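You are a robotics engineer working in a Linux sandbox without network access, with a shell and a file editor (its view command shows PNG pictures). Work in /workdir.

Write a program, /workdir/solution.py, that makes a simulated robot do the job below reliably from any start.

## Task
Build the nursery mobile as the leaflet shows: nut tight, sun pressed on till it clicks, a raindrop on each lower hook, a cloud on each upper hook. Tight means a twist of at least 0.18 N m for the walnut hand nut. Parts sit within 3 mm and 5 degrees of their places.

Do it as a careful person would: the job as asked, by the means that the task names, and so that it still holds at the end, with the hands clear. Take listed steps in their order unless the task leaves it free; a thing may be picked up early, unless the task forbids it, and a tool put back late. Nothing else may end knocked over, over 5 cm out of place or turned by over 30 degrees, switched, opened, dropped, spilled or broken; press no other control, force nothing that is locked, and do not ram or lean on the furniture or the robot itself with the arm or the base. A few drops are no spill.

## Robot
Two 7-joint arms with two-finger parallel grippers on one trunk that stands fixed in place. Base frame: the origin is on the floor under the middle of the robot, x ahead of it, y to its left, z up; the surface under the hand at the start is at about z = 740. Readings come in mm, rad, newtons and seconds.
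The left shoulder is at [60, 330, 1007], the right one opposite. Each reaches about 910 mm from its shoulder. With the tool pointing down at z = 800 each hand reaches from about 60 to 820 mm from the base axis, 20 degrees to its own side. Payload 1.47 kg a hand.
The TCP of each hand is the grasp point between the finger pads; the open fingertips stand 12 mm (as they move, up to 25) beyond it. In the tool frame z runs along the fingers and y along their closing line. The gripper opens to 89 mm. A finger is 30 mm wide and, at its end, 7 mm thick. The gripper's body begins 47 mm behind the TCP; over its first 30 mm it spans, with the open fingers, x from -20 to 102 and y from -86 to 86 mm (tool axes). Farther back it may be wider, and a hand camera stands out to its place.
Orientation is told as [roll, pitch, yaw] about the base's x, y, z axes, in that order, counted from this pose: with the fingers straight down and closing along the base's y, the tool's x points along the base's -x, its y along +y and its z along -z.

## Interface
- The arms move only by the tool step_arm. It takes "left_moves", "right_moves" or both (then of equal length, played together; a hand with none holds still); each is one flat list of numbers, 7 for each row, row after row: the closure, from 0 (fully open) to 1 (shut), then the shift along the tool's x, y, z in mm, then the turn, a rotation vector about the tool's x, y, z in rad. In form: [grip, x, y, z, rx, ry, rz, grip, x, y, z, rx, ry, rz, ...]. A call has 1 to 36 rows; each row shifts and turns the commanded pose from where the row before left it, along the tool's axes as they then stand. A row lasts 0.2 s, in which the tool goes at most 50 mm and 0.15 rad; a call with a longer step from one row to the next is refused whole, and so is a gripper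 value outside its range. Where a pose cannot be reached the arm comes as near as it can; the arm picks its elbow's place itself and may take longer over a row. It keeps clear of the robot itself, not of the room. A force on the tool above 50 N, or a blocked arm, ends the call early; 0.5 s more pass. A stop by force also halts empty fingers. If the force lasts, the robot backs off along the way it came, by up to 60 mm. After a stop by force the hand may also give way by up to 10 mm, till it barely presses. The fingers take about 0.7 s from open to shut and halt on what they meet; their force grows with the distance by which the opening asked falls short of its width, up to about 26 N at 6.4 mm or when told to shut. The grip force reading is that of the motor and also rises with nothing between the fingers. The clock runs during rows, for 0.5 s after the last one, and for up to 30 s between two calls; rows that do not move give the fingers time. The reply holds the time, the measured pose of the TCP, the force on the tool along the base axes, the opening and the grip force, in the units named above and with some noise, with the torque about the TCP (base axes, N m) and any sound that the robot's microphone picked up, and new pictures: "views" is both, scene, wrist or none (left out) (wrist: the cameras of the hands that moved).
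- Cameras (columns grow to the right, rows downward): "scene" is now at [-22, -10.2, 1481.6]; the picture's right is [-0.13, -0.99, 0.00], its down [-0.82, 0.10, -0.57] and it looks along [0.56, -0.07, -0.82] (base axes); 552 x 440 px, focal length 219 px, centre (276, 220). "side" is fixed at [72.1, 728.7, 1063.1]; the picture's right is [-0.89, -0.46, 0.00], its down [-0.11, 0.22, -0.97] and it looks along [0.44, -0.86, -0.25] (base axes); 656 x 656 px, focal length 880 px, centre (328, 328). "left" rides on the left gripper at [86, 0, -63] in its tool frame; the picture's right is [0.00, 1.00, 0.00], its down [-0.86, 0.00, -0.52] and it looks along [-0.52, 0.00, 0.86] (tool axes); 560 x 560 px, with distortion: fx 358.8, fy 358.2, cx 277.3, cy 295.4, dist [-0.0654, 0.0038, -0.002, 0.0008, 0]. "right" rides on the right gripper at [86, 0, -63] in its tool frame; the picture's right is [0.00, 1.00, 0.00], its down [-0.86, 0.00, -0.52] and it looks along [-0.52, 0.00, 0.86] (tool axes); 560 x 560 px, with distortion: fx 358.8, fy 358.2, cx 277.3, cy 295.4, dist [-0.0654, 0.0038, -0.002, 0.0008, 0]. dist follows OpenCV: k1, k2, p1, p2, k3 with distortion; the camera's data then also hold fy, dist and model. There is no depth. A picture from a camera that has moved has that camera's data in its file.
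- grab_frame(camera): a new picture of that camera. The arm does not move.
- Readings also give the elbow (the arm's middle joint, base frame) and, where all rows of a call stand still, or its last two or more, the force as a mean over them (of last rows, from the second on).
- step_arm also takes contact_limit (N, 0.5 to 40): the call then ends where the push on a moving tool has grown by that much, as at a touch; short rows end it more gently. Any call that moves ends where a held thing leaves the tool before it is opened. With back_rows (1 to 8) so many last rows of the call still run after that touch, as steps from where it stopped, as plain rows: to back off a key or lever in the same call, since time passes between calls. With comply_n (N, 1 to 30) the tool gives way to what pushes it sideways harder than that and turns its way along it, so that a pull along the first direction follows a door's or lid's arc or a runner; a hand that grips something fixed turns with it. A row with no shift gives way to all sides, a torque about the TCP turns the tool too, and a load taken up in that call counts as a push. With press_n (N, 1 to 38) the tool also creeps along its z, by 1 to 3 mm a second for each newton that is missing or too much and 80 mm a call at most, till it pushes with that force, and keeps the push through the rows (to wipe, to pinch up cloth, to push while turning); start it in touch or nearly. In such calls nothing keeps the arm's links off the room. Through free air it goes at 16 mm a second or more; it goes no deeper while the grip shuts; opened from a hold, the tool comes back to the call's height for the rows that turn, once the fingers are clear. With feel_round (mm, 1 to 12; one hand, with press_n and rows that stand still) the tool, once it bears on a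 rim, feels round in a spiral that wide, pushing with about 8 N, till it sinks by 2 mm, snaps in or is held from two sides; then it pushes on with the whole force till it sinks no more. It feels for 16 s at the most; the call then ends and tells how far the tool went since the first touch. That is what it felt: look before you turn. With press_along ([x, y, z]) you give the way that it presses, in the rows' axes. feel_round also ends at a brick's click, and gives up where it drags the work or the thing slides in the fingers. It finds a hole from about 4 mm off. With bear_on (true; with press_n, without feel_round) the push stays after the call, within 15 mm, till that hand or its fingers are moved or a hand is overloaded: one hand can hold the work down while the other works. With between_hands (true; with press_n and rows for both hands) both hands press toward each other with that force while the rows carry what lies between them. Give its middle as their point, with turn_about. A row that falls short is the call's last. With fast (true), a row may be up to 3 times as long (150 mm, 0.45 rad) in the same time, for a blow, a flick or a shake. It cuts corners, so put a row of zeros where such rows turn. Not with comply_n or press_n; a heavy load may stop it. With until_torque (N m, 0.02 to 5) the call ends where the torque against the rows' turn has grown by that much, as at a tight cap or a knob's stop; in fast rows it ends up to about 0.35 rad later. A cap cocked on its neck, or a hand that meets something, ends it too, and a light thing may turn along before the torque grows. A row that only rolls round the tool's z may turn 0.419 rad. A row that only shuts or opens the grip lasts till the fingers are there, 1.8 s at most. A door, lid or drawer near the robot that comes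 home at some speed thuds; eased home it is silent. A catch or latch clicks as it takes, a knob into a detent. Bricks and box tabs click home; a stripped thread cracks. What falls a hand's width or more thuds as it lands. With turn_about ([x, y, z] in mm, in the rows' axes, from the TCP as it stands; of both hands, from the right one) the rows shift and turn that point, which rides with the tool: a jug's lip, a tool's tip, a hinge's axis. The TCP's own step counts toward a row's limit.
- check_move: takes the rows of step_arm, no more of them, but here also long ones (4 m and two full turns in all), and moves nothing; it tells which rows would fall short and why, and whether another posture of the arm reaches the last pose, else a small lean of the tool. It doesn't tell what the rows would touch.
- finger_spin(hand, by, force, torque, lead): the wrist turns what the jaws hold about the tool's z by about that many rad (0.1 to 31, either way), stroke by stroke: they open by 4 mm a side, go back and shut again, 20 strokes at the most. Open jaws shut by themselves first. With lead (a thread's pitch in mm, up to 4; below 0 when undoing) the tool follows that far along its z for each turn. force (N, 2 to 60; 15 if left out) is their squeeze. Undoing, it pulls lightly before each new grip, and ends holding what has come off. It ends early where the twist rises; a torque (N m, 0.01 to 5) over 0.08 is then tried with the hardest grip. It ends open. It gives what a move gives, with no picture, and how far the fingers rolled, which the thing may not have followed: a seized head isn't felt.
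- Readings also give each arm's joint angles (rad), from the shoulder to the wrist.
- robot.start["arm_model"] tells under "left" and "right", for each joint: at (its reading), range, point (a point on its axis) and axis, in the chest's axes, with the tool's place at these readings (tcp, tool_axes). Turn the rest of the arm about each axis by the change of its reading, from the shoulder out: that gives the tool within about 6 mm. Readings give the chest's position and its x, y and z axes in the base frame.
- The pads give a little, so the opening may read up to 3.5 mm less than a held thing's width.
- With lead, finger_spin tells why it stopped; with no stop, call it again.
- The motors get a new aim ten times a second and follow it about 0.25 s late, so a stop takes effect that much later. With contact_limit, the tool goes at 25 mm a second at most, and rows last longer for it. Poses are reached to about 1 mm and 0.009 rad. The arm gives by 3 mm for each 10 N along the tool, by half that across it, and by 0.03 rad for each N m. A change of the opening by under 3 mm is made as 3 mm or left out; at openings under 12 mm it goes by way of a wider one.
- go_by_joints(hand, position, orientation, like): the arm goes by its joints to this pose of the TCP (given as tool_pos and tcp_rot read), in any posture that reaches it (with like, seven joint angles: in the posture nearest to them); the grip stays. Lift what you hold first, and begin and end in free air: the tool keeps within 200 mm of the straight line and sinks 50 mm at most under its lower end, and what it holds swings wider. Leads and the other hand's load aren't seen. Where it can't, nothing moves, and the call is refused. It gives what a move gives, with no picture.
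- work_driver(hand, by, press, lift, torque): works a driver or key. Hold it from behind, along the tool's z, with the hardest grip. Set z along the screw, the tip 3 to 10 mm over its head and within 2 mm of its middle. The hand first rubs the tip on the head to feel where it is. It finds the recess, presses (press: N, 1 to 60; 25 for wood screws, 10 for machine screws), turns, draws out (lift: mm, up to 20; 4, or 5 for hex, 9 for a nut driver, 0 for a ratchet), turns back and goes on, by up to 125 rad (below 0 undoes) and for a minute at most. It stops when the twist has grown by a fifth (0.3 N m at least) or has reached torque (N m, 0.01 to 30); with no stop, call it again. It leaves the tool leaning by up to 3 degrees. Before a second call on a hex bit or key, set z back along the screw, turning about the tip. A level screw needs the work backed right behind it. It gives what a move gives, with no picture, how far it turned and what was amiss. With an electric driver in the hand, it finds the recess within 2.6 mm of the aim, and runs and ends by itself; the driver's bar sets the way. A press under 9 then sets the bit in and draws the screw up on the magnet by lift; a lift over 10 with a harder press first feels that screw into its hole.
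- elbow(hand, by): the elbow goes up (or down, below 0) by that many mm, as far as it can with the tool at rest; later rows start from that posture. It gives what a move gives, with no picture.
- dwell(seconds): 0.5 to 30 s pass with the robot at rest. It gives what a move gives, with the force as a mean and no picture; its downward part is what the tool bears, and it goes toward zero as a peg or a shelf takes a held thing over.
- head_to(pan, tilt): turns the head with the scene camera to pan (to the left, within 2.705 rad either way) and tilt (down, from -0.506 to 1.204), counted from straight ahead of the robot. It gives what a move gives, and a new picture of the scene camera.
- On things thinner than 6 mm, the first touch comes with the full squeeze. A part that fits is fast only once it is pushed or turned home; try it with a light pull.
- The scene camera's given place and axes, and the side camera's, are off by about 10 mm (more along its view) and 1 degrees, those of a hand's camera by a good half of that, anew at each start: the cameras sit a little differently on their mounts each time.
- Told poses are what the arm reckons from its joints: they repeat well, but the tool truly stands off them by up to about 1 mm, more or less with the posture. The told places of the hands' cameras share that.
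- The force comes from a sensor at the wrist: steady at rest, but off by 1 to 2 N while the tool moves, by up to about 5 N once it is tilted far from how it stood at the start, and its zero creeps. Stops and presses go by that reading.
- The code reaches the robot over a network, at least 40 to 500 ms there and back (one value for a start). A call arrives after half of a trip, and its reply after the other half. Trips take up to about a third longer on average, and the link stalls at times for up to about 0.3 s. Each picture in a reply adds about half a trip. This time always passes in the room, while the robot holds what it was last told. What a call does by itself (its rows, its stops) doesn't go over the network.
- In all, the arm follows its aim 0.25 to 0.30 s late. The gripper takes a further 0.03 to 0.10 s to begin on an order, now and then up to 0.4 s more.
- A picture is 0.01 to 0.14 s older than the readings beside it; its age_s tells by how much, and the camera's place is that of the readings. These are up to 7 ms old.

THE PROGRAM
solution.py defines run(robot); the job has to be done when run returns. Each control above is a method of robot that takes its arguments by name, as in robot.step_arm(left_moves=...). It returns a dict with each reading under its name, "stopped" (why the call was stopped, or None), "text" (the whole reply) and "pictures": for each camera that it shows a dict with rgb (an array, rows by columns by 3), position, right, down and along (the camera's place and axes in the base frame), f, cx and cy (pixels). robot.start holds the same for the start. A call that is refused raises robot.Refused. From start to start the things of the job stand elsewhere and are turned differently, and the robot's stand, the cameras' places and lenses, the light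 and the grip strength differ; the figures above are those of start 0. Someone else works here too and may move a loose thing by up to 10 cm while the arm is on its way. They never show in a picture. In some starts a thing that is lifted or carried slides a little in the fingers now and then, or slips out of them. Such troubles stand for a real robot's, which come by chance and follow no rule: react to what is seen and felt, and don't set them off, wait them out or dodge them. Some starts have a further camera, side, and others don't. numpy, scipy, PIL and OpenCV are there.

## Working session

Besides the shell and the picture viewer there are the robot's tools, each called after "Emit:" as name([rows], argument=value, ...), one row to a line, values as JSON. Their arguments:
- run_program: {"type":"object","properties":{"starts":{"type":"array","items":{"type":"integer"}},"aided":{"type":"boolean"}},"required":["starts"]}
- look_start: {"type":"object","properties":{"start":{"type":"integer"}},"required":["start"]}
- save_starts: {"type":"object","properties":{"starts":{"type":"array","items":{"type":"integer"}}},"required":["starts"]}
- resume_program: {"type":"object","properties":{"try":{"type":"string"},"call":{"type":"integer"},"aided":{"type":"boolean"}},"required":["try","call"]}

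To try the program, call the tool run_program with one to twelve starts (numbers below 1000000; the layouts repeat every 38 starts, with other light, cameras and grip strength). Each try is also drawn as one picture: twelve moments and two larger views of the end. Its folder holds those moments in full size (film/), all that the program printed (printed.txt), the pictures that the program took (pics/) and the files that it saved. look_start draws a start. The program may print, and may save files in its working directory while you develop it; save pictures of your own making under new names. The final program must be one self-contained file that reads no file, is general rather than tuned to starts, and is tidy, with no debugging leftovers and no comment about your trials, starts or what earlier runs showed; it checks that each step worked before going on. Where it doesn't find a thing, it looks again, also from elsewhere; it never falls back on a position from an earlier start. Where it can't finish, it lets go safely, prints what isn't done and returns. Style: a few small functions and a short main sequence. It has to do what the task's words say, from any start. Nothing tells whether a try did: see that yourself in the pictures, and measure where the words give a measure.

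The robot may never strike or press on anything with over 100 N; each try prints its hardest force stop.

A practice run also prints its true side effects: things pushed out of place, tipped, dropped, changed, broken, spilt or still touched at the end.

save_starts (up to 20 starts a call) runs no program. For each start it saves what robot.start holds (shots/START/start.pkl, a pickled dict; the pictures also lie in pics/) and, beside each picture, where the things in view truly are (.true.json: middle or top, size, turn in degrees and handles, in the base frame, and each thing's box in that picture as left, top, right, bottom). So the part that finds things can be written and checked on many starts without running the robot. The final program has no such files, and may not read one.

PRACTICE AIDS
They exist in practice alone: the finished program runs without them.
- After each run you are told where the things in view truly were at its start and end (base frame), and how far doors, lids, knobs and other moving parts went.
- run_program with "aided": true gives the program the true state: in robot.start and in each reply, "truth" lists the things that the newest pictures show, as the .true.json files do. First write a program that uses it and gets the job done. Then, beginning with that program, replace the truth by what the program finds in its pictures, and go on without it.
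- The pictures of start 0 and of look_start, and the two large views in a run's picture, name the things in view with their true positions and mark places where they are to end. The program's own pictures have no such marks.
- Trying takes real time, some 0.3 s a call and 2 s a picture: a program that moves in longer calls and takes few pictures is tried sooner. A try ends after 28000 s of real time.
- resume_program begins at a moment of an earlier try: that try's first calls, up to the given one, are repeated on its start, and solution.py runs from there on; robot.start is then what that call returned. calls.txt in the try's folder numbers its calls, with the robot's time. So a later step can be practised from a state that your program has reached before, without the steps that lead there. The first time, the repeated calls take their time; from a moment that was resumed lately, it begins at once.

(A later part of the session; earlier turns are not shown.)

Emit:
run_program(starts=[77,78,80,82,84,85,86,88,89,90,92,96], aided=true)

```text
start 77: the program ran to its end; ended at 1564 s after 768 calls; force stops 0; side effects: none; picture: runs/039_start77/film.png
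truly, at the start (base frame, mm): mobile post middle [528.0, 149.0, 852.0], turned -91.0 degrees; teal felt ring middle [516.0, 290.0, 752.0], turned -91.0 degrees; large hook cross middle [335.0, 234.0, 756.0], turned -91.0 degrees; white spacer sleeve middle [484.0, 214.0, 769.0], turned -1.0 degrees; small hook cross middle [480.0, -160.0, 756.0], turned -91.0 degrees; red spacer ring middle [298.0, 86.0, 752.0], turned -116.0 degrees; blue felt raindrop middle [371.0, -294.0, 772.0], turned -53.0 degrees; white felt cloud middle [449.0, -279.0, 771.0], turned -108.0 degrees; blue felt raindrop middle [289.0, -283.0, 772.0], turned 56.0 degrees; white felt cloud middle [368.0, -142.0, 774.0], turned -63.0 degrees; blue felt raindrop middle [261.0, -166.0, 779.0], turned -174.0 degrees; white felt cloud middle [294.0, -25.0, 774.0], turned -121.0 degrees; blue felt raindrop middle [222.0, -289.0, 772.0], turned -75.0 degrees; white felt cloud middle [369.0, -75.0, 774.0], turned 176.0 degrees; walnut hand nut middle [231.0, -67.0, 754.0], turned 43.0 degrees; yellow felt sun middle [537.0, -71.0, 762.0], turned -91.0 degrees
truly, at the end (base frame, mm): mobile post middle [411.0, 42.0, 854.0], turned -92.0 degrees; teal felt ring middle [410.0, 42.0, 776.0], turned 36.0 degrees; large hook cross middle [411.0, 41.0, 858.0], turned -92.0 degrees; white spacer sleeve middle [410.0, 42.0, 885.0], turned -25.0 degrees; small hook cross middle [410.0, 42.0, 915.0], turned -92.0 degrees; red spacer ring middle [410.0, 42.0, 926.0], turned 136.0 degrees; blue felt raindrop middle [331.0, 44.0, 825.0], turned -92.0 degrees; white felt cloud middle [450.0, -1.0, 887.0], turned 43.0 degrees; blue felt raindrop middle [490.0, 39.0, 825.0], turned -92.0 degrees; white felt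 cloud middle [371.0, 84.0, 887.0], turned 43.0 degrees; blue felt raindrop middle [413.0, 121.0, 825.0], turned 178.0 degrees; white felt cloud middle [368.0, 2.0, 887.0], turned -47.0 degrees; blue felt raindrop middle [234.0, -153.0, 758.0], turned -169.0 degrees; white felt cloud middle [452.0, 81.0, 887.0], turned -47.0 degrees; walnut hand nut middle [411.0, 42.0, 938.0], turned -1.0 degrees; yellow felt sun middle [411.0, 42.0, 964.0], turned 140.0 degrees
stack: the left hand was held up
hang: the raindrop is not in the hand
hang: the raindrop is not where it was
hang: the raindrop is not where it was
hang: no raindrop is to be seen
hang: no raindrop is to be seen
hang: the fingers missed the cloud

start 78: the program ran to its end; ended at 1089 s after 515 calls; force stops 0; side effects: none; picture: runs/039_start78/film.png
truly, at the start (base frame, mm): mobile post middle [578.0, 99.0, 852.0], turned -91.0 degrees; teal felt ring middle [566.0, 240.0, 752.0], turned -91.0 degrees; large hook cross middle [385.0, 184.0, 756.0], turned -91.0 degrees; white spacer sleeve middle [512.0, 171.0, 769.0], turned -3.0 degrees; small hook cross middle [530.0, -210.0, 756.0], turned -91.0 degrees; red spacer ring middle [342.0, -12.0, 752.0], turned 25.0 degrees; blue felt raindrop middle [356.0, -102.0, 779.0], turned -124.0 degrees; white felt cloud middle [427.0, -217.0, 774.0], turned -18.0 degrees; blue felt raindrop middle [324.0, -334.0, 772.0], turned 127.0 degrees; white felt cloud middle [299.0, -120.0, 774.0], turned -79.0 degrees; blue felt raindrop middle [424.0, -111.0, 779.0], turned 155.0 degrees; white felt cloud middle [468.0, -292.0, 774.0], turned 173.0 degrees; blue felt raindrop middle [338.0, -221.0, 779.0], turned 170.0 degrees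; white felt cloud middle [385.0, -319.0, 771.0], turned -61.0 degrees; walnut hand nut middle [351.0, 48.0, 754.0], turned -169.0 degrees; yellow felt sun middle [587.0, -121.0, 762.0], turned -91.0 degrees
truly, at the end (base frame, mm): mobile post middle [461.0, -9.0, 854.0], turned -92.0 degrees; teal felt ring middle [460.0, -9.0, 776.0], turned 128.0 degrees; large hook cross middle [460.0, -9.0, 858.0], turned -92.0 degrees; white spacer sleeve middle [460.0, -9.0, 885.0], turned -25.0 degrees; small hook cross middle [460.0, -9.0, 915.0], turned 178.0 degrees; red spacer ring middle [460.0, -9.0, 926.0], turned 25.0 degrees; blue felt raindrop middle [463.0, 71.0, 825.0], turned 178.0 degrees; white felt cloud middle [503.0, 31.0, 887.0], turned -47.0 degrees; blue felt raindrop middle [381.0, -6.0, 825.0], turned 88.0 degrees; white felt cloud middle [421.0, 33.0, 887.0], turned 43.0 degrees; blue felt raindrop middle [458.0, -88.0, 825.0], turned -2.0 degrees; white felt cloud middle [499.0, -51.0, 888.0], turned -152.0 degrees; blue felt raindrop middle [540.0, -12.0, 825.0], turned 88.0 degrees; white felt cloud middle [418.0, -48.0, 887.0], turned 131.0 degrees; walnut hand nut middle [461.0, -9.0, 938.0], turned 123.0 degrees; yellow felt sun middle [461.0, -9.0, 964.0], turned 141.0 degrees

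start 80: the program ran to its end; ended at 1091 s after 476 calls; force stops 0; side effects: none; picture: runs/039_start80/film.png
truly, at the start (base frame, mm): mobile post middle [578.0, 99.0, 852.0], turned -91.0 degrees; teal felt ring middle [566.0, 240.0, 752.0], turned -91.0 degrees; large hook cross middle [385.0, 184.0, 756.0], turned -91.0 degrees; white spacer sleeve middle [642.0, 231.0, 769.0], turned -113.0 degrees; small hook cross middle [530.0, -210.0, 756.0], turned -91.0 degrees; red spacer ring middle [288.0, -44.0, 752.0], turned -100.0 degrees; blue felt raindrop middle [444.0, -135.0, 779.0], turned 21.0 degrees; white felt cloud middle [344.0, -75.0, 774.0], turned -122.0 degrees; blue felt raindrop middle [360.0, -344.0, 772.0], turned -171.0 degrees; white felt cloud middle [376.0, -211.0, 774.0], turned 93.0 degrees; blue felt raindrop middle [277.0, -164.0, 779.0], turned -56.0 degrees; white felt cloud middle [304.0, -344.0, 767.0], turned -147.0 degrees; blue felt raindrop middle [394.0, -118.0, 779.0], turned 101.0 degrees; white felt cloud middle [285.0, -250.0, 774.0], turned -132.0 degrees; walnut hand nut middle [463.0, -315.0, 752.0], turned 38.0 degrees; yellow felt sun middle [587.0, -121.0, 762.0], turned -91.0 degrees
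truly, at the end (base frame, mm): mobile post middle [460.0, -9.0, 854.0], turned -90.0 degrees; teal felt ring middle [460.0, -9.0, 776.0], turned 88.0 degrees; large hook cross middle [460.0, -9.0, 858.0], turned -90.0 degrees; white spacer sleeve middle [460.0, -9.0, 885.0], turned -69.0 degrees; small hook cross middle [460.0, -8.0, 915.0], turned 180.0 degrees; red spacer ring middle [460.0, -9.0, 926.0], turned -112.0 degrees; blue felt raindrop middle [460.0, -89.0, 825.0], turned 0.0 degrees; white felt cloud middle [419.0, 33.0, 887.0], turned -135.0 degrees; blue felt raindrop middle [380.0, -9.0, 825.0], turned 90.0 degrees; white felt cloud middle [501.0, 32.0, 887.0], turned 135.0 degrees; blue felt raindrop middle [540.0, -9.0, 825.0], turned -90.0 degrees; white felt cloud middle [419.0, -49.0, 887.0], turned -45.0 degrees; blue felt raindrop middle [460.0, 71.0, 825.0], turned 180.0 degrees; white felt cloud middle [501.0, -50.0, 887.0], turned 45.0 degrees; walnut hand nut middle [460.0, -9.0, 938.0], turned 145.0 degrees; yellow felt sun middle [460.0, -9.0, 964.0], turned 143.0 degrees

start 82: the program ran to its end; ended at 1355 s after 523 calls; force stops 0; side effects: none; picture: runs/039_start82/film.png
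truly, at the start (base frame, mm): mobile post middle [528.0, 149.0, 852.0], turned -91.0 degrees; teal felt ring middle [516.0, 290.0, 752.0], turned -91.0 degrees; large hook cross middle [335.0, 234.0, 756.0], turned -91.0 degrees; white spacer sleeve middle [514.0, 215.0, 769.0], turned -91.0 degrees; small hook cross middle [480.0, -160.0, 756.0], turned -91.0 degrees; red spacer ring middle [308.0, 54.0, 752.0], turned -114.0 degrees; blue felt raindrop middle [233.0, -116.0, 779.0], turned -9.0 degrees; white felt cloud middle [359.0, -202.0, 774.0], turned -117.0 degrees; blue felt raindrop middle [304.0, -9.0, 779.0], turned 88.0 degrees; white felt cloud middle [307.0, -85.0, 774.0], turned -56.0 degrees; blue felt raindrop middle [373.0, -57.0, 779.0], turned 152.0 degrees; white felt cloud middle [243.0, 84.0, 774.0], turned -155.0 degrees; blue felt raindrop middle [450.0, -250.0, 779.0], turned 18.0 degrees; white felt cloud middle [295.0, -294.0, 767.0], turned -176.0 degrees; walnut hand nut middle [245.0, 36.0, 754.0], turned -91.0 degrees; yellow felt sun middle [537.0, -71.0, 762.0], turned -91.0 degrees
truly, at the end (base frame, mm): mobile post middle [411.0, 41.0, 854.0], turned -92.0 degrees; teal felt ring middle [411.0, 41.0, 776.0], turned -140.0 degrees; large hook cross middle [411.0, 41.0, 858.0], turned -92.0 degrees; white spacer sleeve middle [411.0, 41.0, 885.0], turned -94.0 degrees; small hook cross middle [411.0, 41.0, 915.0], turned -92.0 degrees; red spacer ring middle [410.0, 41.0, 926.0], turned -160.0 degrees; blue felt raindrop middle [413.0, 121.0, 825.0], turned -2.0 degrees; white felt cloud middle [368.0, 1.0, 887.0], turned -47.0 degrees; blue felt raindrop middle [491.0, 38.0, 825.0], turned -92.0 degrees; white felt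 cloud middle [453.0, 81.0, 887.0], turned -47.0 degrees; blue felt raindrop middle [408.0, -39.0, 825.0], turned -1.0 degrees; white felt cloud middle [371.0, 83.0, 887.0], turned -137.0 degrees; blue felt raindrop middle [331.0, 43.0, 825.0], turned -92.0 degrees; white felt cloud middle [450.0, -2.0, 887.0], turned 43.0 degrees; walnut hand nut middle [411.0, 41.0, 938.0], turned -114.0 degrees; yellow felt sun middle [411.0, 41.0, 964.0], turned 140.0 degrees

start 84: the program ran to its end; ended at 1251 s after 514 calls; force stops 0; side effects: none; picture: runs/039_start84/film.png
truly, at the start (base frame, mm): mobile post middle [628.0, 99.0, 852.0], turned -91.0 degrees; teal felt ring middle [616.0, 240.0, 752.0], turned -91.0 degrees; large hook cross middle [435.0, 184.0, 756.0], turned -91.0 degrees; white spacer sleeve middle [707.0, 227.0, 769.0], turned -176.0 degrees; small hook cross middle [580.0, -210.0, 756.0], turned -91.0 degrees; red spacer ring middle [402.0, -31.0, 752.0], turned -170.0 degrees; blue felt raindrop middle [393.0, -255.0, 779.0], turned 85.0 degrees; white felt cloud middle [468.0, -105.0, 774.0], turned 17.0 degrees; blue felt raindrop middle [400.0, -342.0, 772.0], turned 89.0 degrees; white felt cloud middle [486.0, -264.0, 774.0], turned -63.0 degrees; blue felt raindrop middle [374.0, -180.0, 779.0], turned 147.0 degrees; white felt cloud middle [468.0, -167.0, 774.0], turned -91.0 degrees; blue felt raindrop middle [338.0, -353.0, 748.0], turned 172.0 degrees; white felt cloud middle [471.0, -342.0, 767.0], turned 132.0 degrees; walnut hand nut middle [361.0, -113.0, 754.0], turned 111.0 degrees; yellow felt sun middle [624.0, -101.0, 762.0], turned 50.0 degrees
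truly, at the end (base frame, mm): mobile post middle [511.0, -9.0, 854.0], turned -91.0 degrees; teal felt ring middle [511.0, -9.0, 776.0], turned 87.0 degrees; large hook cross middle [510.0, -9.0, 858.0], turned -91.0 degrees; white spacer sleeve middle [510.0, -9.0, 885.0], turned -133.0 degrees; small hook cross middle [510.0, -9.0, 915.0], turned 178.0 degrees; red spacer ring middle [510.0, -9.0, 926.0], turned -156.0 degrees; blue felt raindrop middle [590.0, -11.0, 825.0], turned 89.0 degrees; white felt cloud middle [468.0, -49.0, 887.0], turned 134.0 degrees; blue felt raindrop middle [431.0, -8.0, 825.0], turned 89.0 degrees; white felt cloud middle [553.0, 31.0, 887.0], turned -47.0 degrees; blue felt raindrop middle [509.0, -89.0, 825.0], turned 179.0 degrees; white felt cloud middle [471.0, 33.0, 888.0], turned -119.0 degrees; blue felt raindrop middle [512.0, 71.0, 825.0], turned -1.0 degrees; white felt cloud middle [550.0, -51.0, 887.0], turned -137.0 degrees; walnut hand nut middle [511.0, -9.0, 938.0], turned 47.0 degrees; yellow felt sun middle [511.0, -9.0, 964.0], turned 3.0 degrees

start 85: the program ran to its end; ended at 1193 s after 477 calls; force stops 0; side effects: none; picture: runs/039_start85/film.png
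truly, at the start (base frame, mm): mobile post middle [528.0, 149.0, 852.0], turned -91.0 degrees; teal felt ring middle [516.0, 290.0, 752.0], turned -91.0 degrees; large hook cross middle [335.0, 234.0, 756.0], turned -91.0 degrees; white spacer sleeve middle [421.0, -58.0, 769.0], turned -137.0 degrees; small hook cross middle [480.0, -160.0, 756.0], turned -91.0 degrees; red spacer ring middle [298.0, 85.0, 752.0], turned 138.0 degrees; blue felt raindrop middle [301.0, -71.0, 779.0], turned -6.0 degrees; white felt cloud middle [367.0, -217.0, 774.0], turned -105.0 degrees; blue felt raindrop middle [265.0, -144.0, 779.0], turned -128.0 degrees; white felt cloud middle [332.0, -294.0, 767.0], turned 177.0 degrees; blue felt raindrop middle [289.0, -199.0, 779.0], turned -123.0 degrees; white felt cloud middle [367.0, -155.0, 774.0], turned 179.0 degrees; blue felt raindrop middle [249.0, -289.0, 772.0], turned -114.0 degrees; white felt cloud middle [425.0, -253.0, 774.0], turned 167.0 degrees; walnut hand nut middle [299.0, -18.0, 754.0], turned 103.0 degrees; yellow felt sun middle [537.0, -71.0, 762.0], turned -91.0 degrees
truly, at the end (base frame, mm): mobile post middle [411.0, 41.0, 854.0], turned -92.0 degrees; teal felt ring middle [410.0, 41.0, 776.0], turned 91.0 degrees; large hook cross middle [410.0, 41.0, 858.0], turned -92.0 degrees; white spacer sleeve middle [411.0, 41.0, 885.0], turned -115.0 degrees; small hook cross middle [411.0, 41.0, 915.0], turned -92.0 degrees; red spacer ring middle [411.0, 41.0, 926.0], turned 27.0 degrees; blue felt raindrop middle [491.0, 38.0, 825.0], turned 88.0 degrees; white felt cloud middle [453.0, 81.0, 887.0], turned -47.0 degrees; blue felt raindrop middle [413.0, 121.0, 825.0], turned 178.0 degrees; white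 felt cloud middle [368.0, 2.0, 887.0], turned -47.0 degrees; blue felt raindrop middle [331.0, 44.0, 825.0], turned 88.0 degrees; white felt cloud middle [371.0, 84.0, 887.0], turned -137.0 degrees; blue felt raindrop middle [407.0, -39.0, 825.0], turned 178.0 degrees; white felt cloud middle [450.0, -2.0, 887.0], turned -137.0 degrees; walnut hand nut middle [411.0, 41.0, 938.0], turned -31.0 degrees; yellow felt sun middle [411.0, 41.0, 964.0], turned 141.0 degrees

start 86: the program ran to its end; ended at 1180 s after 488 calls; force stops 0; side effects: none; picture: runs/039_start86/film.png
truly, at the start (base frame, mm): mobile post middle [578.0, 199.0, 852.0], turned -91.0 degrees; teal felt ring middle [566.0, 340.0, 752.0], turned -91.0 degrees; large hook cross middle [385.0, 284.0, 756.0], turned -91.0 degrees; white spacer sleeve middle [529.0, 272.0, 769.0], turned 64.0 degrees; small hook cross middle [530.0, -110.0, 756.0], turned -91.0 degrees; red spacer ring middle [281.0, -145.0, 752.0], turned -82.0 degrees; blue felt raindrop middle [284.0, -256.0, 748.0], turned -172.0 degrees; white felt cloud middle [347.0, 1.0, 774.0], turned -53.0 degrees; blue felt raindrop middle [280.0, -14.0, 779.0], turned -172.0 degrees; white felt cloud middle [455.0, -241.0, 767.0], turned 147.0 degrees; blue felt raindrop middle [438.0, -40.0, 779.0], turned 9.0 degrees; white felt cloud middle [525.0, -205.0, 774.0], turned -5.0 degrees; blue felt raindrop middle [325.0, -88.0, 779.0], turned -23.0 degrees; white felt cloud middle [370.0, -242.0, 767.0], turned 40.0 degrees; walnut hand nut middle [345.0, 103.0, 754.0], turned -135.0 degrees; yellow felt sun middle [587.0, -21.0, 762.0], turned -91.0 degrees
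truly, at the end (base frame, mm): mobile post middle [461.0, 91.0, 854.0], turned -93.0 degrees; teal felt ring middle [461.0, 91.0, 776.0], turned 87.0 degrees; large hook cross middle [461.0, 91.0, 858.0], turned -93.0 degrees; white spacer sleeve middle [460.0, 91.0, 885.0], turned 42.0 degrees; small hook cross middle [461.0, 92.0, 915.0], turned -93.0 degrees; red spacer ring middle [461.0, 91.0, 926.0], turned -87.0 degrees; blue felt raindrop middle [465.0, 171.0, 825.0], turned -4.0 degrees; white felt cloud middle [422.0, 135.0, 887.0], turned -139.0 degrees; blue felt raindrop middle [381.0, 95.0, 825.0], turned -93.0 degrees; white felt cloud middle [504.0, 130.0, 887.0], turned 131.0 degrees; blue felt raindrop middle [457.0, 11.0, 825.0], turned 177.0 degrees; white felt cloud middle [499.0, 48.0, 887.0], turned 42.0 degrees; blue felt raindrop middle [540.0, 88.0, 825.0], turned -93.0 degrees; white felt cloud middle [417.0, 53.0, 887.0], turned 131.0 degrees; walnut hand nut middle [461.0, 91.0, 938.0], turned -169.0 degrees; yellow felt sun middle [461.0, 91.0, 964.0], turned 141.0 degrees

start 88: the program ran to its end; ended at 1248 s after 524 calls; force stops 0; side effects: none; picture: runs/039_start88/film.png
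truly, at the start (base frame, mm): mobile post middle [578.0, 199.0, 852.0], turned -91.0 degrees; teal felt ring middle [566.0, 339.0, 752.0], turned -91.0 degrees; large hook cross middle [385.0, 284.0, 756.0], turned -91.0 degrees; white spacer sleeve middle [342.0, 157.0, 769.0], turned -117.0 degrees; small hook cross middle [530.0, -110.0, 756.0], turned -91.0 degrees; red spacer ring middle [442.0, -8.0, 752.0], turned 40.0 degrees; blue felt raindrop middle [293.0, 146.0, 779.0], turned -150.0 degrees; white felt cloud middle [369.0, -79.0, 774.0], turned 3.0 degrees; blue felt raindrop middle [344.0, 6.0, 779.0], turned -55.0 degrees; white felt cloud middle [443.0, -250.0, 748.0], turned 16.0 degrees; blue felt raindrop middle [513.0, -239.0, 772.0], turned -2.0 degrees; white felt cloud middle [353.0, 65.0, 774.0], turned 30.0 degrees; blue felt raindrop middle [349.0, -235.0, 772.0], turned 27.0 degrees; white felt cloud middle [413.0, -129.0, 774.0], turned -137.0 degrees; walnut hand nut middle [300.0, -44.0, 754.0], turned 21.0 degrees; yellow felt sun middle [573.0, 116.0, 762.0], turned 65.0 degrees
truly, at the end (base frame, mm): mobile post middle [460.0, 91.0, 854.0], turned -92.0 degrees; teal felt ring middle [460.0, 91.0, 776.0], turned 86.0 degrees; large hook cross middle [460.0, 92.0, 858.0], turned -93.0 degrees; white spacer sleeve middle [460.0, 91.0, 885.0], turned 122.0 degrees; small hook cross middle [460.0, 91.0, 915.0], turned -92.0 degrees; red spacer ring middle [460.0, 91.0, 926.0], turned 105.0 degrees; blue felt raindrop middle [464.0, 171.0, 825.0], turned 177.0 degrees; white felt cloud middle [503.0, 131.0, 887.0], turned -49.0 degrees; blue felt raindrop middle [457.0, 12.0, 825.0], turned 177.0 degrees; white felt cloud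 middle [421.0, 133.0, 887.0], turned -137.0 degrees; blue felt raindrop middle [540.0, 88.0, 825.0], turned -93.0 degrees; white felt cloud middle [500.0, 49.0, 887.0], turned 43.0 degrees; blue felt raindrop middle [381.0, 95.0, 825.0], turned -92.0 degrees; white felt cloud middle [418.0, 51.0, 887.0], turned -47.0 degrees; walnut hand nut middle [460.0, 91.0, 938.0], turned 44.0 degrees; yellow felt sun middle [460.0, 91.0, 964.0], turned 177.0 degrees

start 89: the program ran to its end; ended at 1306 s after 603 calls; force stops 0; side effects: none; picture: runs/039_start89/film.png
truly, at the start (base frame, mm): mobile post middle [578.0, 199.0, 852.0], turned -91.0 degrees; teal felt ring middle [566.0, 340.0, 752.0], turned -91.0 degrees; large hook cross middle [385.0, 284.0, 756.0], turned -91.0 degrees; white spacer sleeve middle [548.0, 271.0, 769.0], turned -17.0 degrees; small hook cross middle [530.0, -110.0, 756.0], turned -91.0 degrees; red spacer ring middle [344.0, 54.0, 752.0], turned 159.0 degrees; blue felt raindrop middle [382.0, 0.0, 779.0], turned -4.0 degrees; white felt cloud middle [424.0, -183.0, 774.0], turned -86.0 degrees; blue felt raindrop middle [437.0, -87.0, 779.0], turned 56.0 degrees; white felt cloud middle [324.0, -248.0, 748.0], turned -25.0 degrees; blue felt raindrop middle [370.0, -145.0, 779.0], turned 23.0 degrees; white felt cloud middle [465.0, -238.0, 767.0], turned -7.0 degrees; blue felt raindrop middle [284.0, -109.0, 779.0], turned 65.0 degrees; white felt cloud middle [560.0, -203.0, 774.0], turned 164.0 degrees; walnut hand nut middle [447.0, -18.0, 754.0], turned -32.0 degrees; yellow felt sun middle [587.0, -21.0, 762.0], turned -91.0 degrees
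truly, at the end (base frame, mm): mobile post middle [461.0, 91.0, 854.0], turned -90.0 degrees; teal felt ring middle [460.0, 92.0, 776.0], turned 16.0 degrees; large hook cross middle [460.0, 91.0, 858.0], turned -90.0 degrees; white spacer sleeve middle [460.0, 92.0, 885.0], turned -45.0 degrees; small hook cross middle [460.0, 92.0, 915.0], turned 0.0 degrees; red spacer ring middle [460.0, 91.0, 926.0], turned 46.0 degrees; blue felt raindrop middle [540.0, 91.0, 825.0], turned 90.0 degrees; white felt cloud middle [501.0, 50.0, 887.0], turned -135.0 degrees; blue felt raindrop middle [380.0, 91.0, 825.0], turned 90.0 degrees; white felt cloud middle [420.0, 132.0, 887.0], turned 58.0 degrees; blue felt raindrop middle [460.0, 11.0, 825.0], turned 0.0 degrees; white felt cloud middle [419.0, 51.0, 887.0], turned 135.0 degrees; blue felt raindrop middle [460.0, 171.0, 825.0], turned 0.0 degrees; white felt cloud middle [502.0, 133.0, 887.0], turned 135.0 degrees; walnut hand nut middle [461.0, 91.0, 938.0], turned -74.0 degrees; yellow felt sun middle [461.0, 91.0, 964.0], turned 144.0 degrees
make_room: the raindrop is not where it was
hang: the raindrop is not in the hand

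start 90: the program ran to its end; ended at 1185 s after 559 calls; force stops 0; side effects: none; picture: runs/039_start90/film.png
truly, at the start (base frame, mm): mobile post middle [578.0, 199.0, 852.0], turned -91.0 degrees; teal felt ring middle [566.0, 339.0, 752.0], turned -91.0 degrees; large hook cross middle [385.0, 284.0, 756.0], turned -91.0 degrees; white spacer sleeve middle [564.0, 264.0, 769.0], turned -91.0 degrees; small hook cross middle [530.0, -110.0, 756.0], turned -91.0 degrees; red spacer ring middle [296.0, 151.0, 752.0], turned -91.0 degrees; blue felt raindrop middle [455.0, -198.0, 779.0], turned -90.0 degrees; white felt cloud middle [416.0, -109.0, 774.0], turned -67.0 degrees; blue felt raindrop middle [343.0, 135.0, 779.0], turned 65.0 degrees; white felt cloud middle [410.0, -245.0, 767.0], turned -18.0 degrees; blue felt raindrop middle [289.0, -157.0, 779.0], turned -75.0 degrees; white felt cloud middle [288.0, -50.0, 774.0], turned -27.0 degrees; blue felt raindrop middle [342.0, -135.0, 779.0], turned 117.0 degrees; white felt cloud middle [523.0, -251.0, 748.0], turned -18.0 degrees; walnut hand nut middle [323.0, 57.0, 754.0], turned 105.0 degrees; yellow felt sun middle [587.0, -21.0, 762.0], turned -91.0 degrees
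truly, at the end (base frame, mm): mobile post middle [461.0, 91.0, 854.0], turned -92.0 degrees; teal felt ring middle [461.0, 91.0, 776.0], turned -137.0 degrees; large hook cross middle [461.0, 91.0, 858.0], turned -93.0 degrees; white spacer sleeve middle [461.0, 91.0, 885.0], turned -71.0 degrees; small hook cross middle [461.0, 91.0, 915.0], turned -93.0 degrees; red spacer ring middle [461.0, 91.0, 926.0], turned -48.0 degrees; blue felt raindrop middle [381.0, 95.0, 825.0], turned -93.0 degrees; white felt cloud middle [504.0, 131.0, 887.0], turned -48.0 degrees; blue felt raindrop middle [465.0, 171.0, 825.0], turned -3.0 degrees; white felt cloud middle [418.0, 52.0, 887.0], turned 132.0 degrees; blue felt raindrop middle [540.0, 88.0, 825.0], turned -93.0 degrees; white felt cloud middle [421.0, 134.0, 887.0], turned 42.0 degrees; blue felt raindrop middle [457.0, 12.0, 825.0], turned 177.0 degrees; white felt cloud middle [500.0, 48.0, 887.0], turned 42.0 degrees; walnut hand nut middle [461.0, 91.0, 938.0], turned -7.0 degrees; yellow felt sun middle [461.0, 91.0, 964.0], turned 141.0 degrees
hang: the cloud is not in the hand

start 92: the program ran to its end; ended at 1781 s after 703 calls; force stops 0; side effects: none; picture: runs/039_start92/film.png
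truly, at the start (base frame, mm): mobile post middle [578.0, 199.0, 852.0], turned -91.0 degrees; teal felt ring middle [566.0, 340.0, 752.0], turned -91.0 degrees; large hook cross middle [385.0, 284.0, 756.0], turned -91.0 degrees; white spacer sleeve middle [543.0, 260.0, 769.0], turned 132.0 degrees; small hook cross middle [530.0, -110.0, 756.0], turned -91.0 degrees; red spacer ring middle [453.0, -19.0, 752.0], turned -141.0 degrees; blue felt raindrop middle [326.0, 124.0, 779.0], turned -96.0 degrees; white felt cloud middle [409.0, -197.0, 774.0], turned 79.0 degrees; blue felt raindrop middle [292.0, -47.0, 779.0], turned -91.0 degrees; white felt cloud middle [360.0, 34.0, 774.0], turned -117.0 degrees; blue felt raindrop middle [513.0, -259.0, 751.0], turned 7.0 degrees; white felt cloud middle [331.0, -139.0, 774.0], turned 105.0 degrees; blue felt raindrop middle [333.0, -33.0, 779.0], turned -170.0 degrees; white felt cloud middle [295.0, -241.0, 767.0], turned -127.0 degrees; walnut hand nut middle [417.0, -69.0, 754.0], turned 94.0 degrees; yellow felt sun middle [587.0, -21.0, 762.0], turned -91.0 degrees
truly, at the end (base frame, mm): mobile post middle [460.0, 91.0, 854.0], turned -93.0 degrees; teal felt ring middle [460.0, 91.0, 776.0], turned -140.0 degrees; large hook cross middle [460.0, 92.0, 858.0], turned -93.0 degrees; white spacer sleeve middle [460.0, 91.0, 885.0], turned 107.0 degrees; small hook cross middle [460.0, 91.0, 915.0], turned -93.0 degrees; red spacer ring middle [459.0, 92.0, 926.0], turned 180.0 degrees; blue felt raindrop middle [540.0, 88.0, 825.0], turned -93.0 degrees; white felt cloud middle [503.0, 130.0, 887.0], turned 130.0 degrees; blue felt raindrop middle [464.0, 172.0, 825.0], turned 178.0 degrees; white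 felt cloud middle [417.0, 53.0, 887.0], turned -49.0 degrees; blue felt raindrop middle [457.0, 12.0, 825.0], turned -3.0 degrees; white felt cloud middle [421.0, 135.0, 887.0], turned -138.0 degrees; blue felt raindrop middle [381.0, 95.0, 825.0], turned -92.0 degrees; white felt cloud middle [499.0, 48.0, 887.0], turned 42.0 degrees; walnut hand nut middle [460.0, 91.0, 938.0], turned 93.0 degrees; yellow felt sun middle [460.0, 91.0, 964.0], turned 141.0 degrees
stack: the fingers missed the red ring
hang: the left hand was held up
hang: the left hand was held up

start 96: the program ran to its end; ended at 1262 s after 508 calls; force stops 0; side effects: none; picture: runs/039_start96/film.png
truly, at the start (base frame, mm): mobile post middle [728.0, 149.0, 852.0], turned -91.0 degrees; teal felt ring middle [716.0, 290.0, 752.0], turned -91.0 degrees; large hook cross middle [535.0, 234.0, 756.0], turned -91.0 degrees; white spacer sleeve middle [671.0, 223.0, 769.0], turned -81.0 degrees; small hook cross middle [680.0, -160.0, 756.0], turned -91.0 degrees; red spacer ring middle [512.0, 85.0, 752.0], turned 152.0 degrees; blue felt raindrop middle [443.0, -39.0, 779.0], turned -91.0 degrees; white felt cloud middle [507.0, -16.0, 774.0], turned -76.0 degrees; blue felt raindrop middle [450.0, 101.0, 779.0], turned -83.0 degrees; white felt cloud middle [514.0, -178.0, 774.0], turned 174.0 degrees; blue felt raindrop middle [579.0, -113.0, 779.0], turned 103.0 degrees; white felt cloud middle [503.0, -128.0, 774.0], turned 28.0 degrees; blue felt raindrop middle [459.0, -300.0, 748.0], turned -11.0 degrees; white felt cloud middle [589.0, -228.0, 774.0], turned -52.0 degrees; walnut hand nut middle [441.0, -102.0, 754.0], turned -147.0 degrees; yellow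 felt sun middle [728.0, 51.0, 762.0], turned 96.0 degrees
truly, at the end (base frame, mm): mobile post middle [613.0, 42.0, 854.0], turned -91.0 degrees; teal felt ring middle [613.0, 42.0, 776.0], turned 87.0 degrees; large hook cross middle [613.0, 42.0, 858.0], turned -91.0 degrees; white spacer sleeve middle [613.0, 43.0, 885.0], turned -104.0 degrees; small hook cross middle [613.0, 42.0, 915.0], turned -92.0 degrees; red spacer ring middle [613.0, 42.0, 926.0], turned -76.0 degrees; blue felt raindrop middle [693.0, 40.0, 825.0], turned -91.0 degrees; white felt cloud middle [573.0, 85.0, 887.0], turned -137.0 degrees; blue felt raindrop middle [533.0, 44.0, 825.0], turned -91.0 degrees; white felt cloud middle [571.0, 3.0, 887.0], turned 133.0 degrees; blue felt raindrop middle [611.0, -38.0, 825.0], turned 179.0 degrees; white felt cloud middle [653.0, 0.0, 887.0], turned 43.0 degrees; blue felt raindrop middle [615.0, 122.0, 825.0], turned 179.0 degrees; white felt cloud middle [655.0, 82.0, 887.0], turned -45.0 degrees; walnut hand nut middle [613.0, 42.0, 938.0], turned -125.0 degrees; yellow felt sun middle [613.0, 42.0, 964.0], turned 127.0 degrees
```

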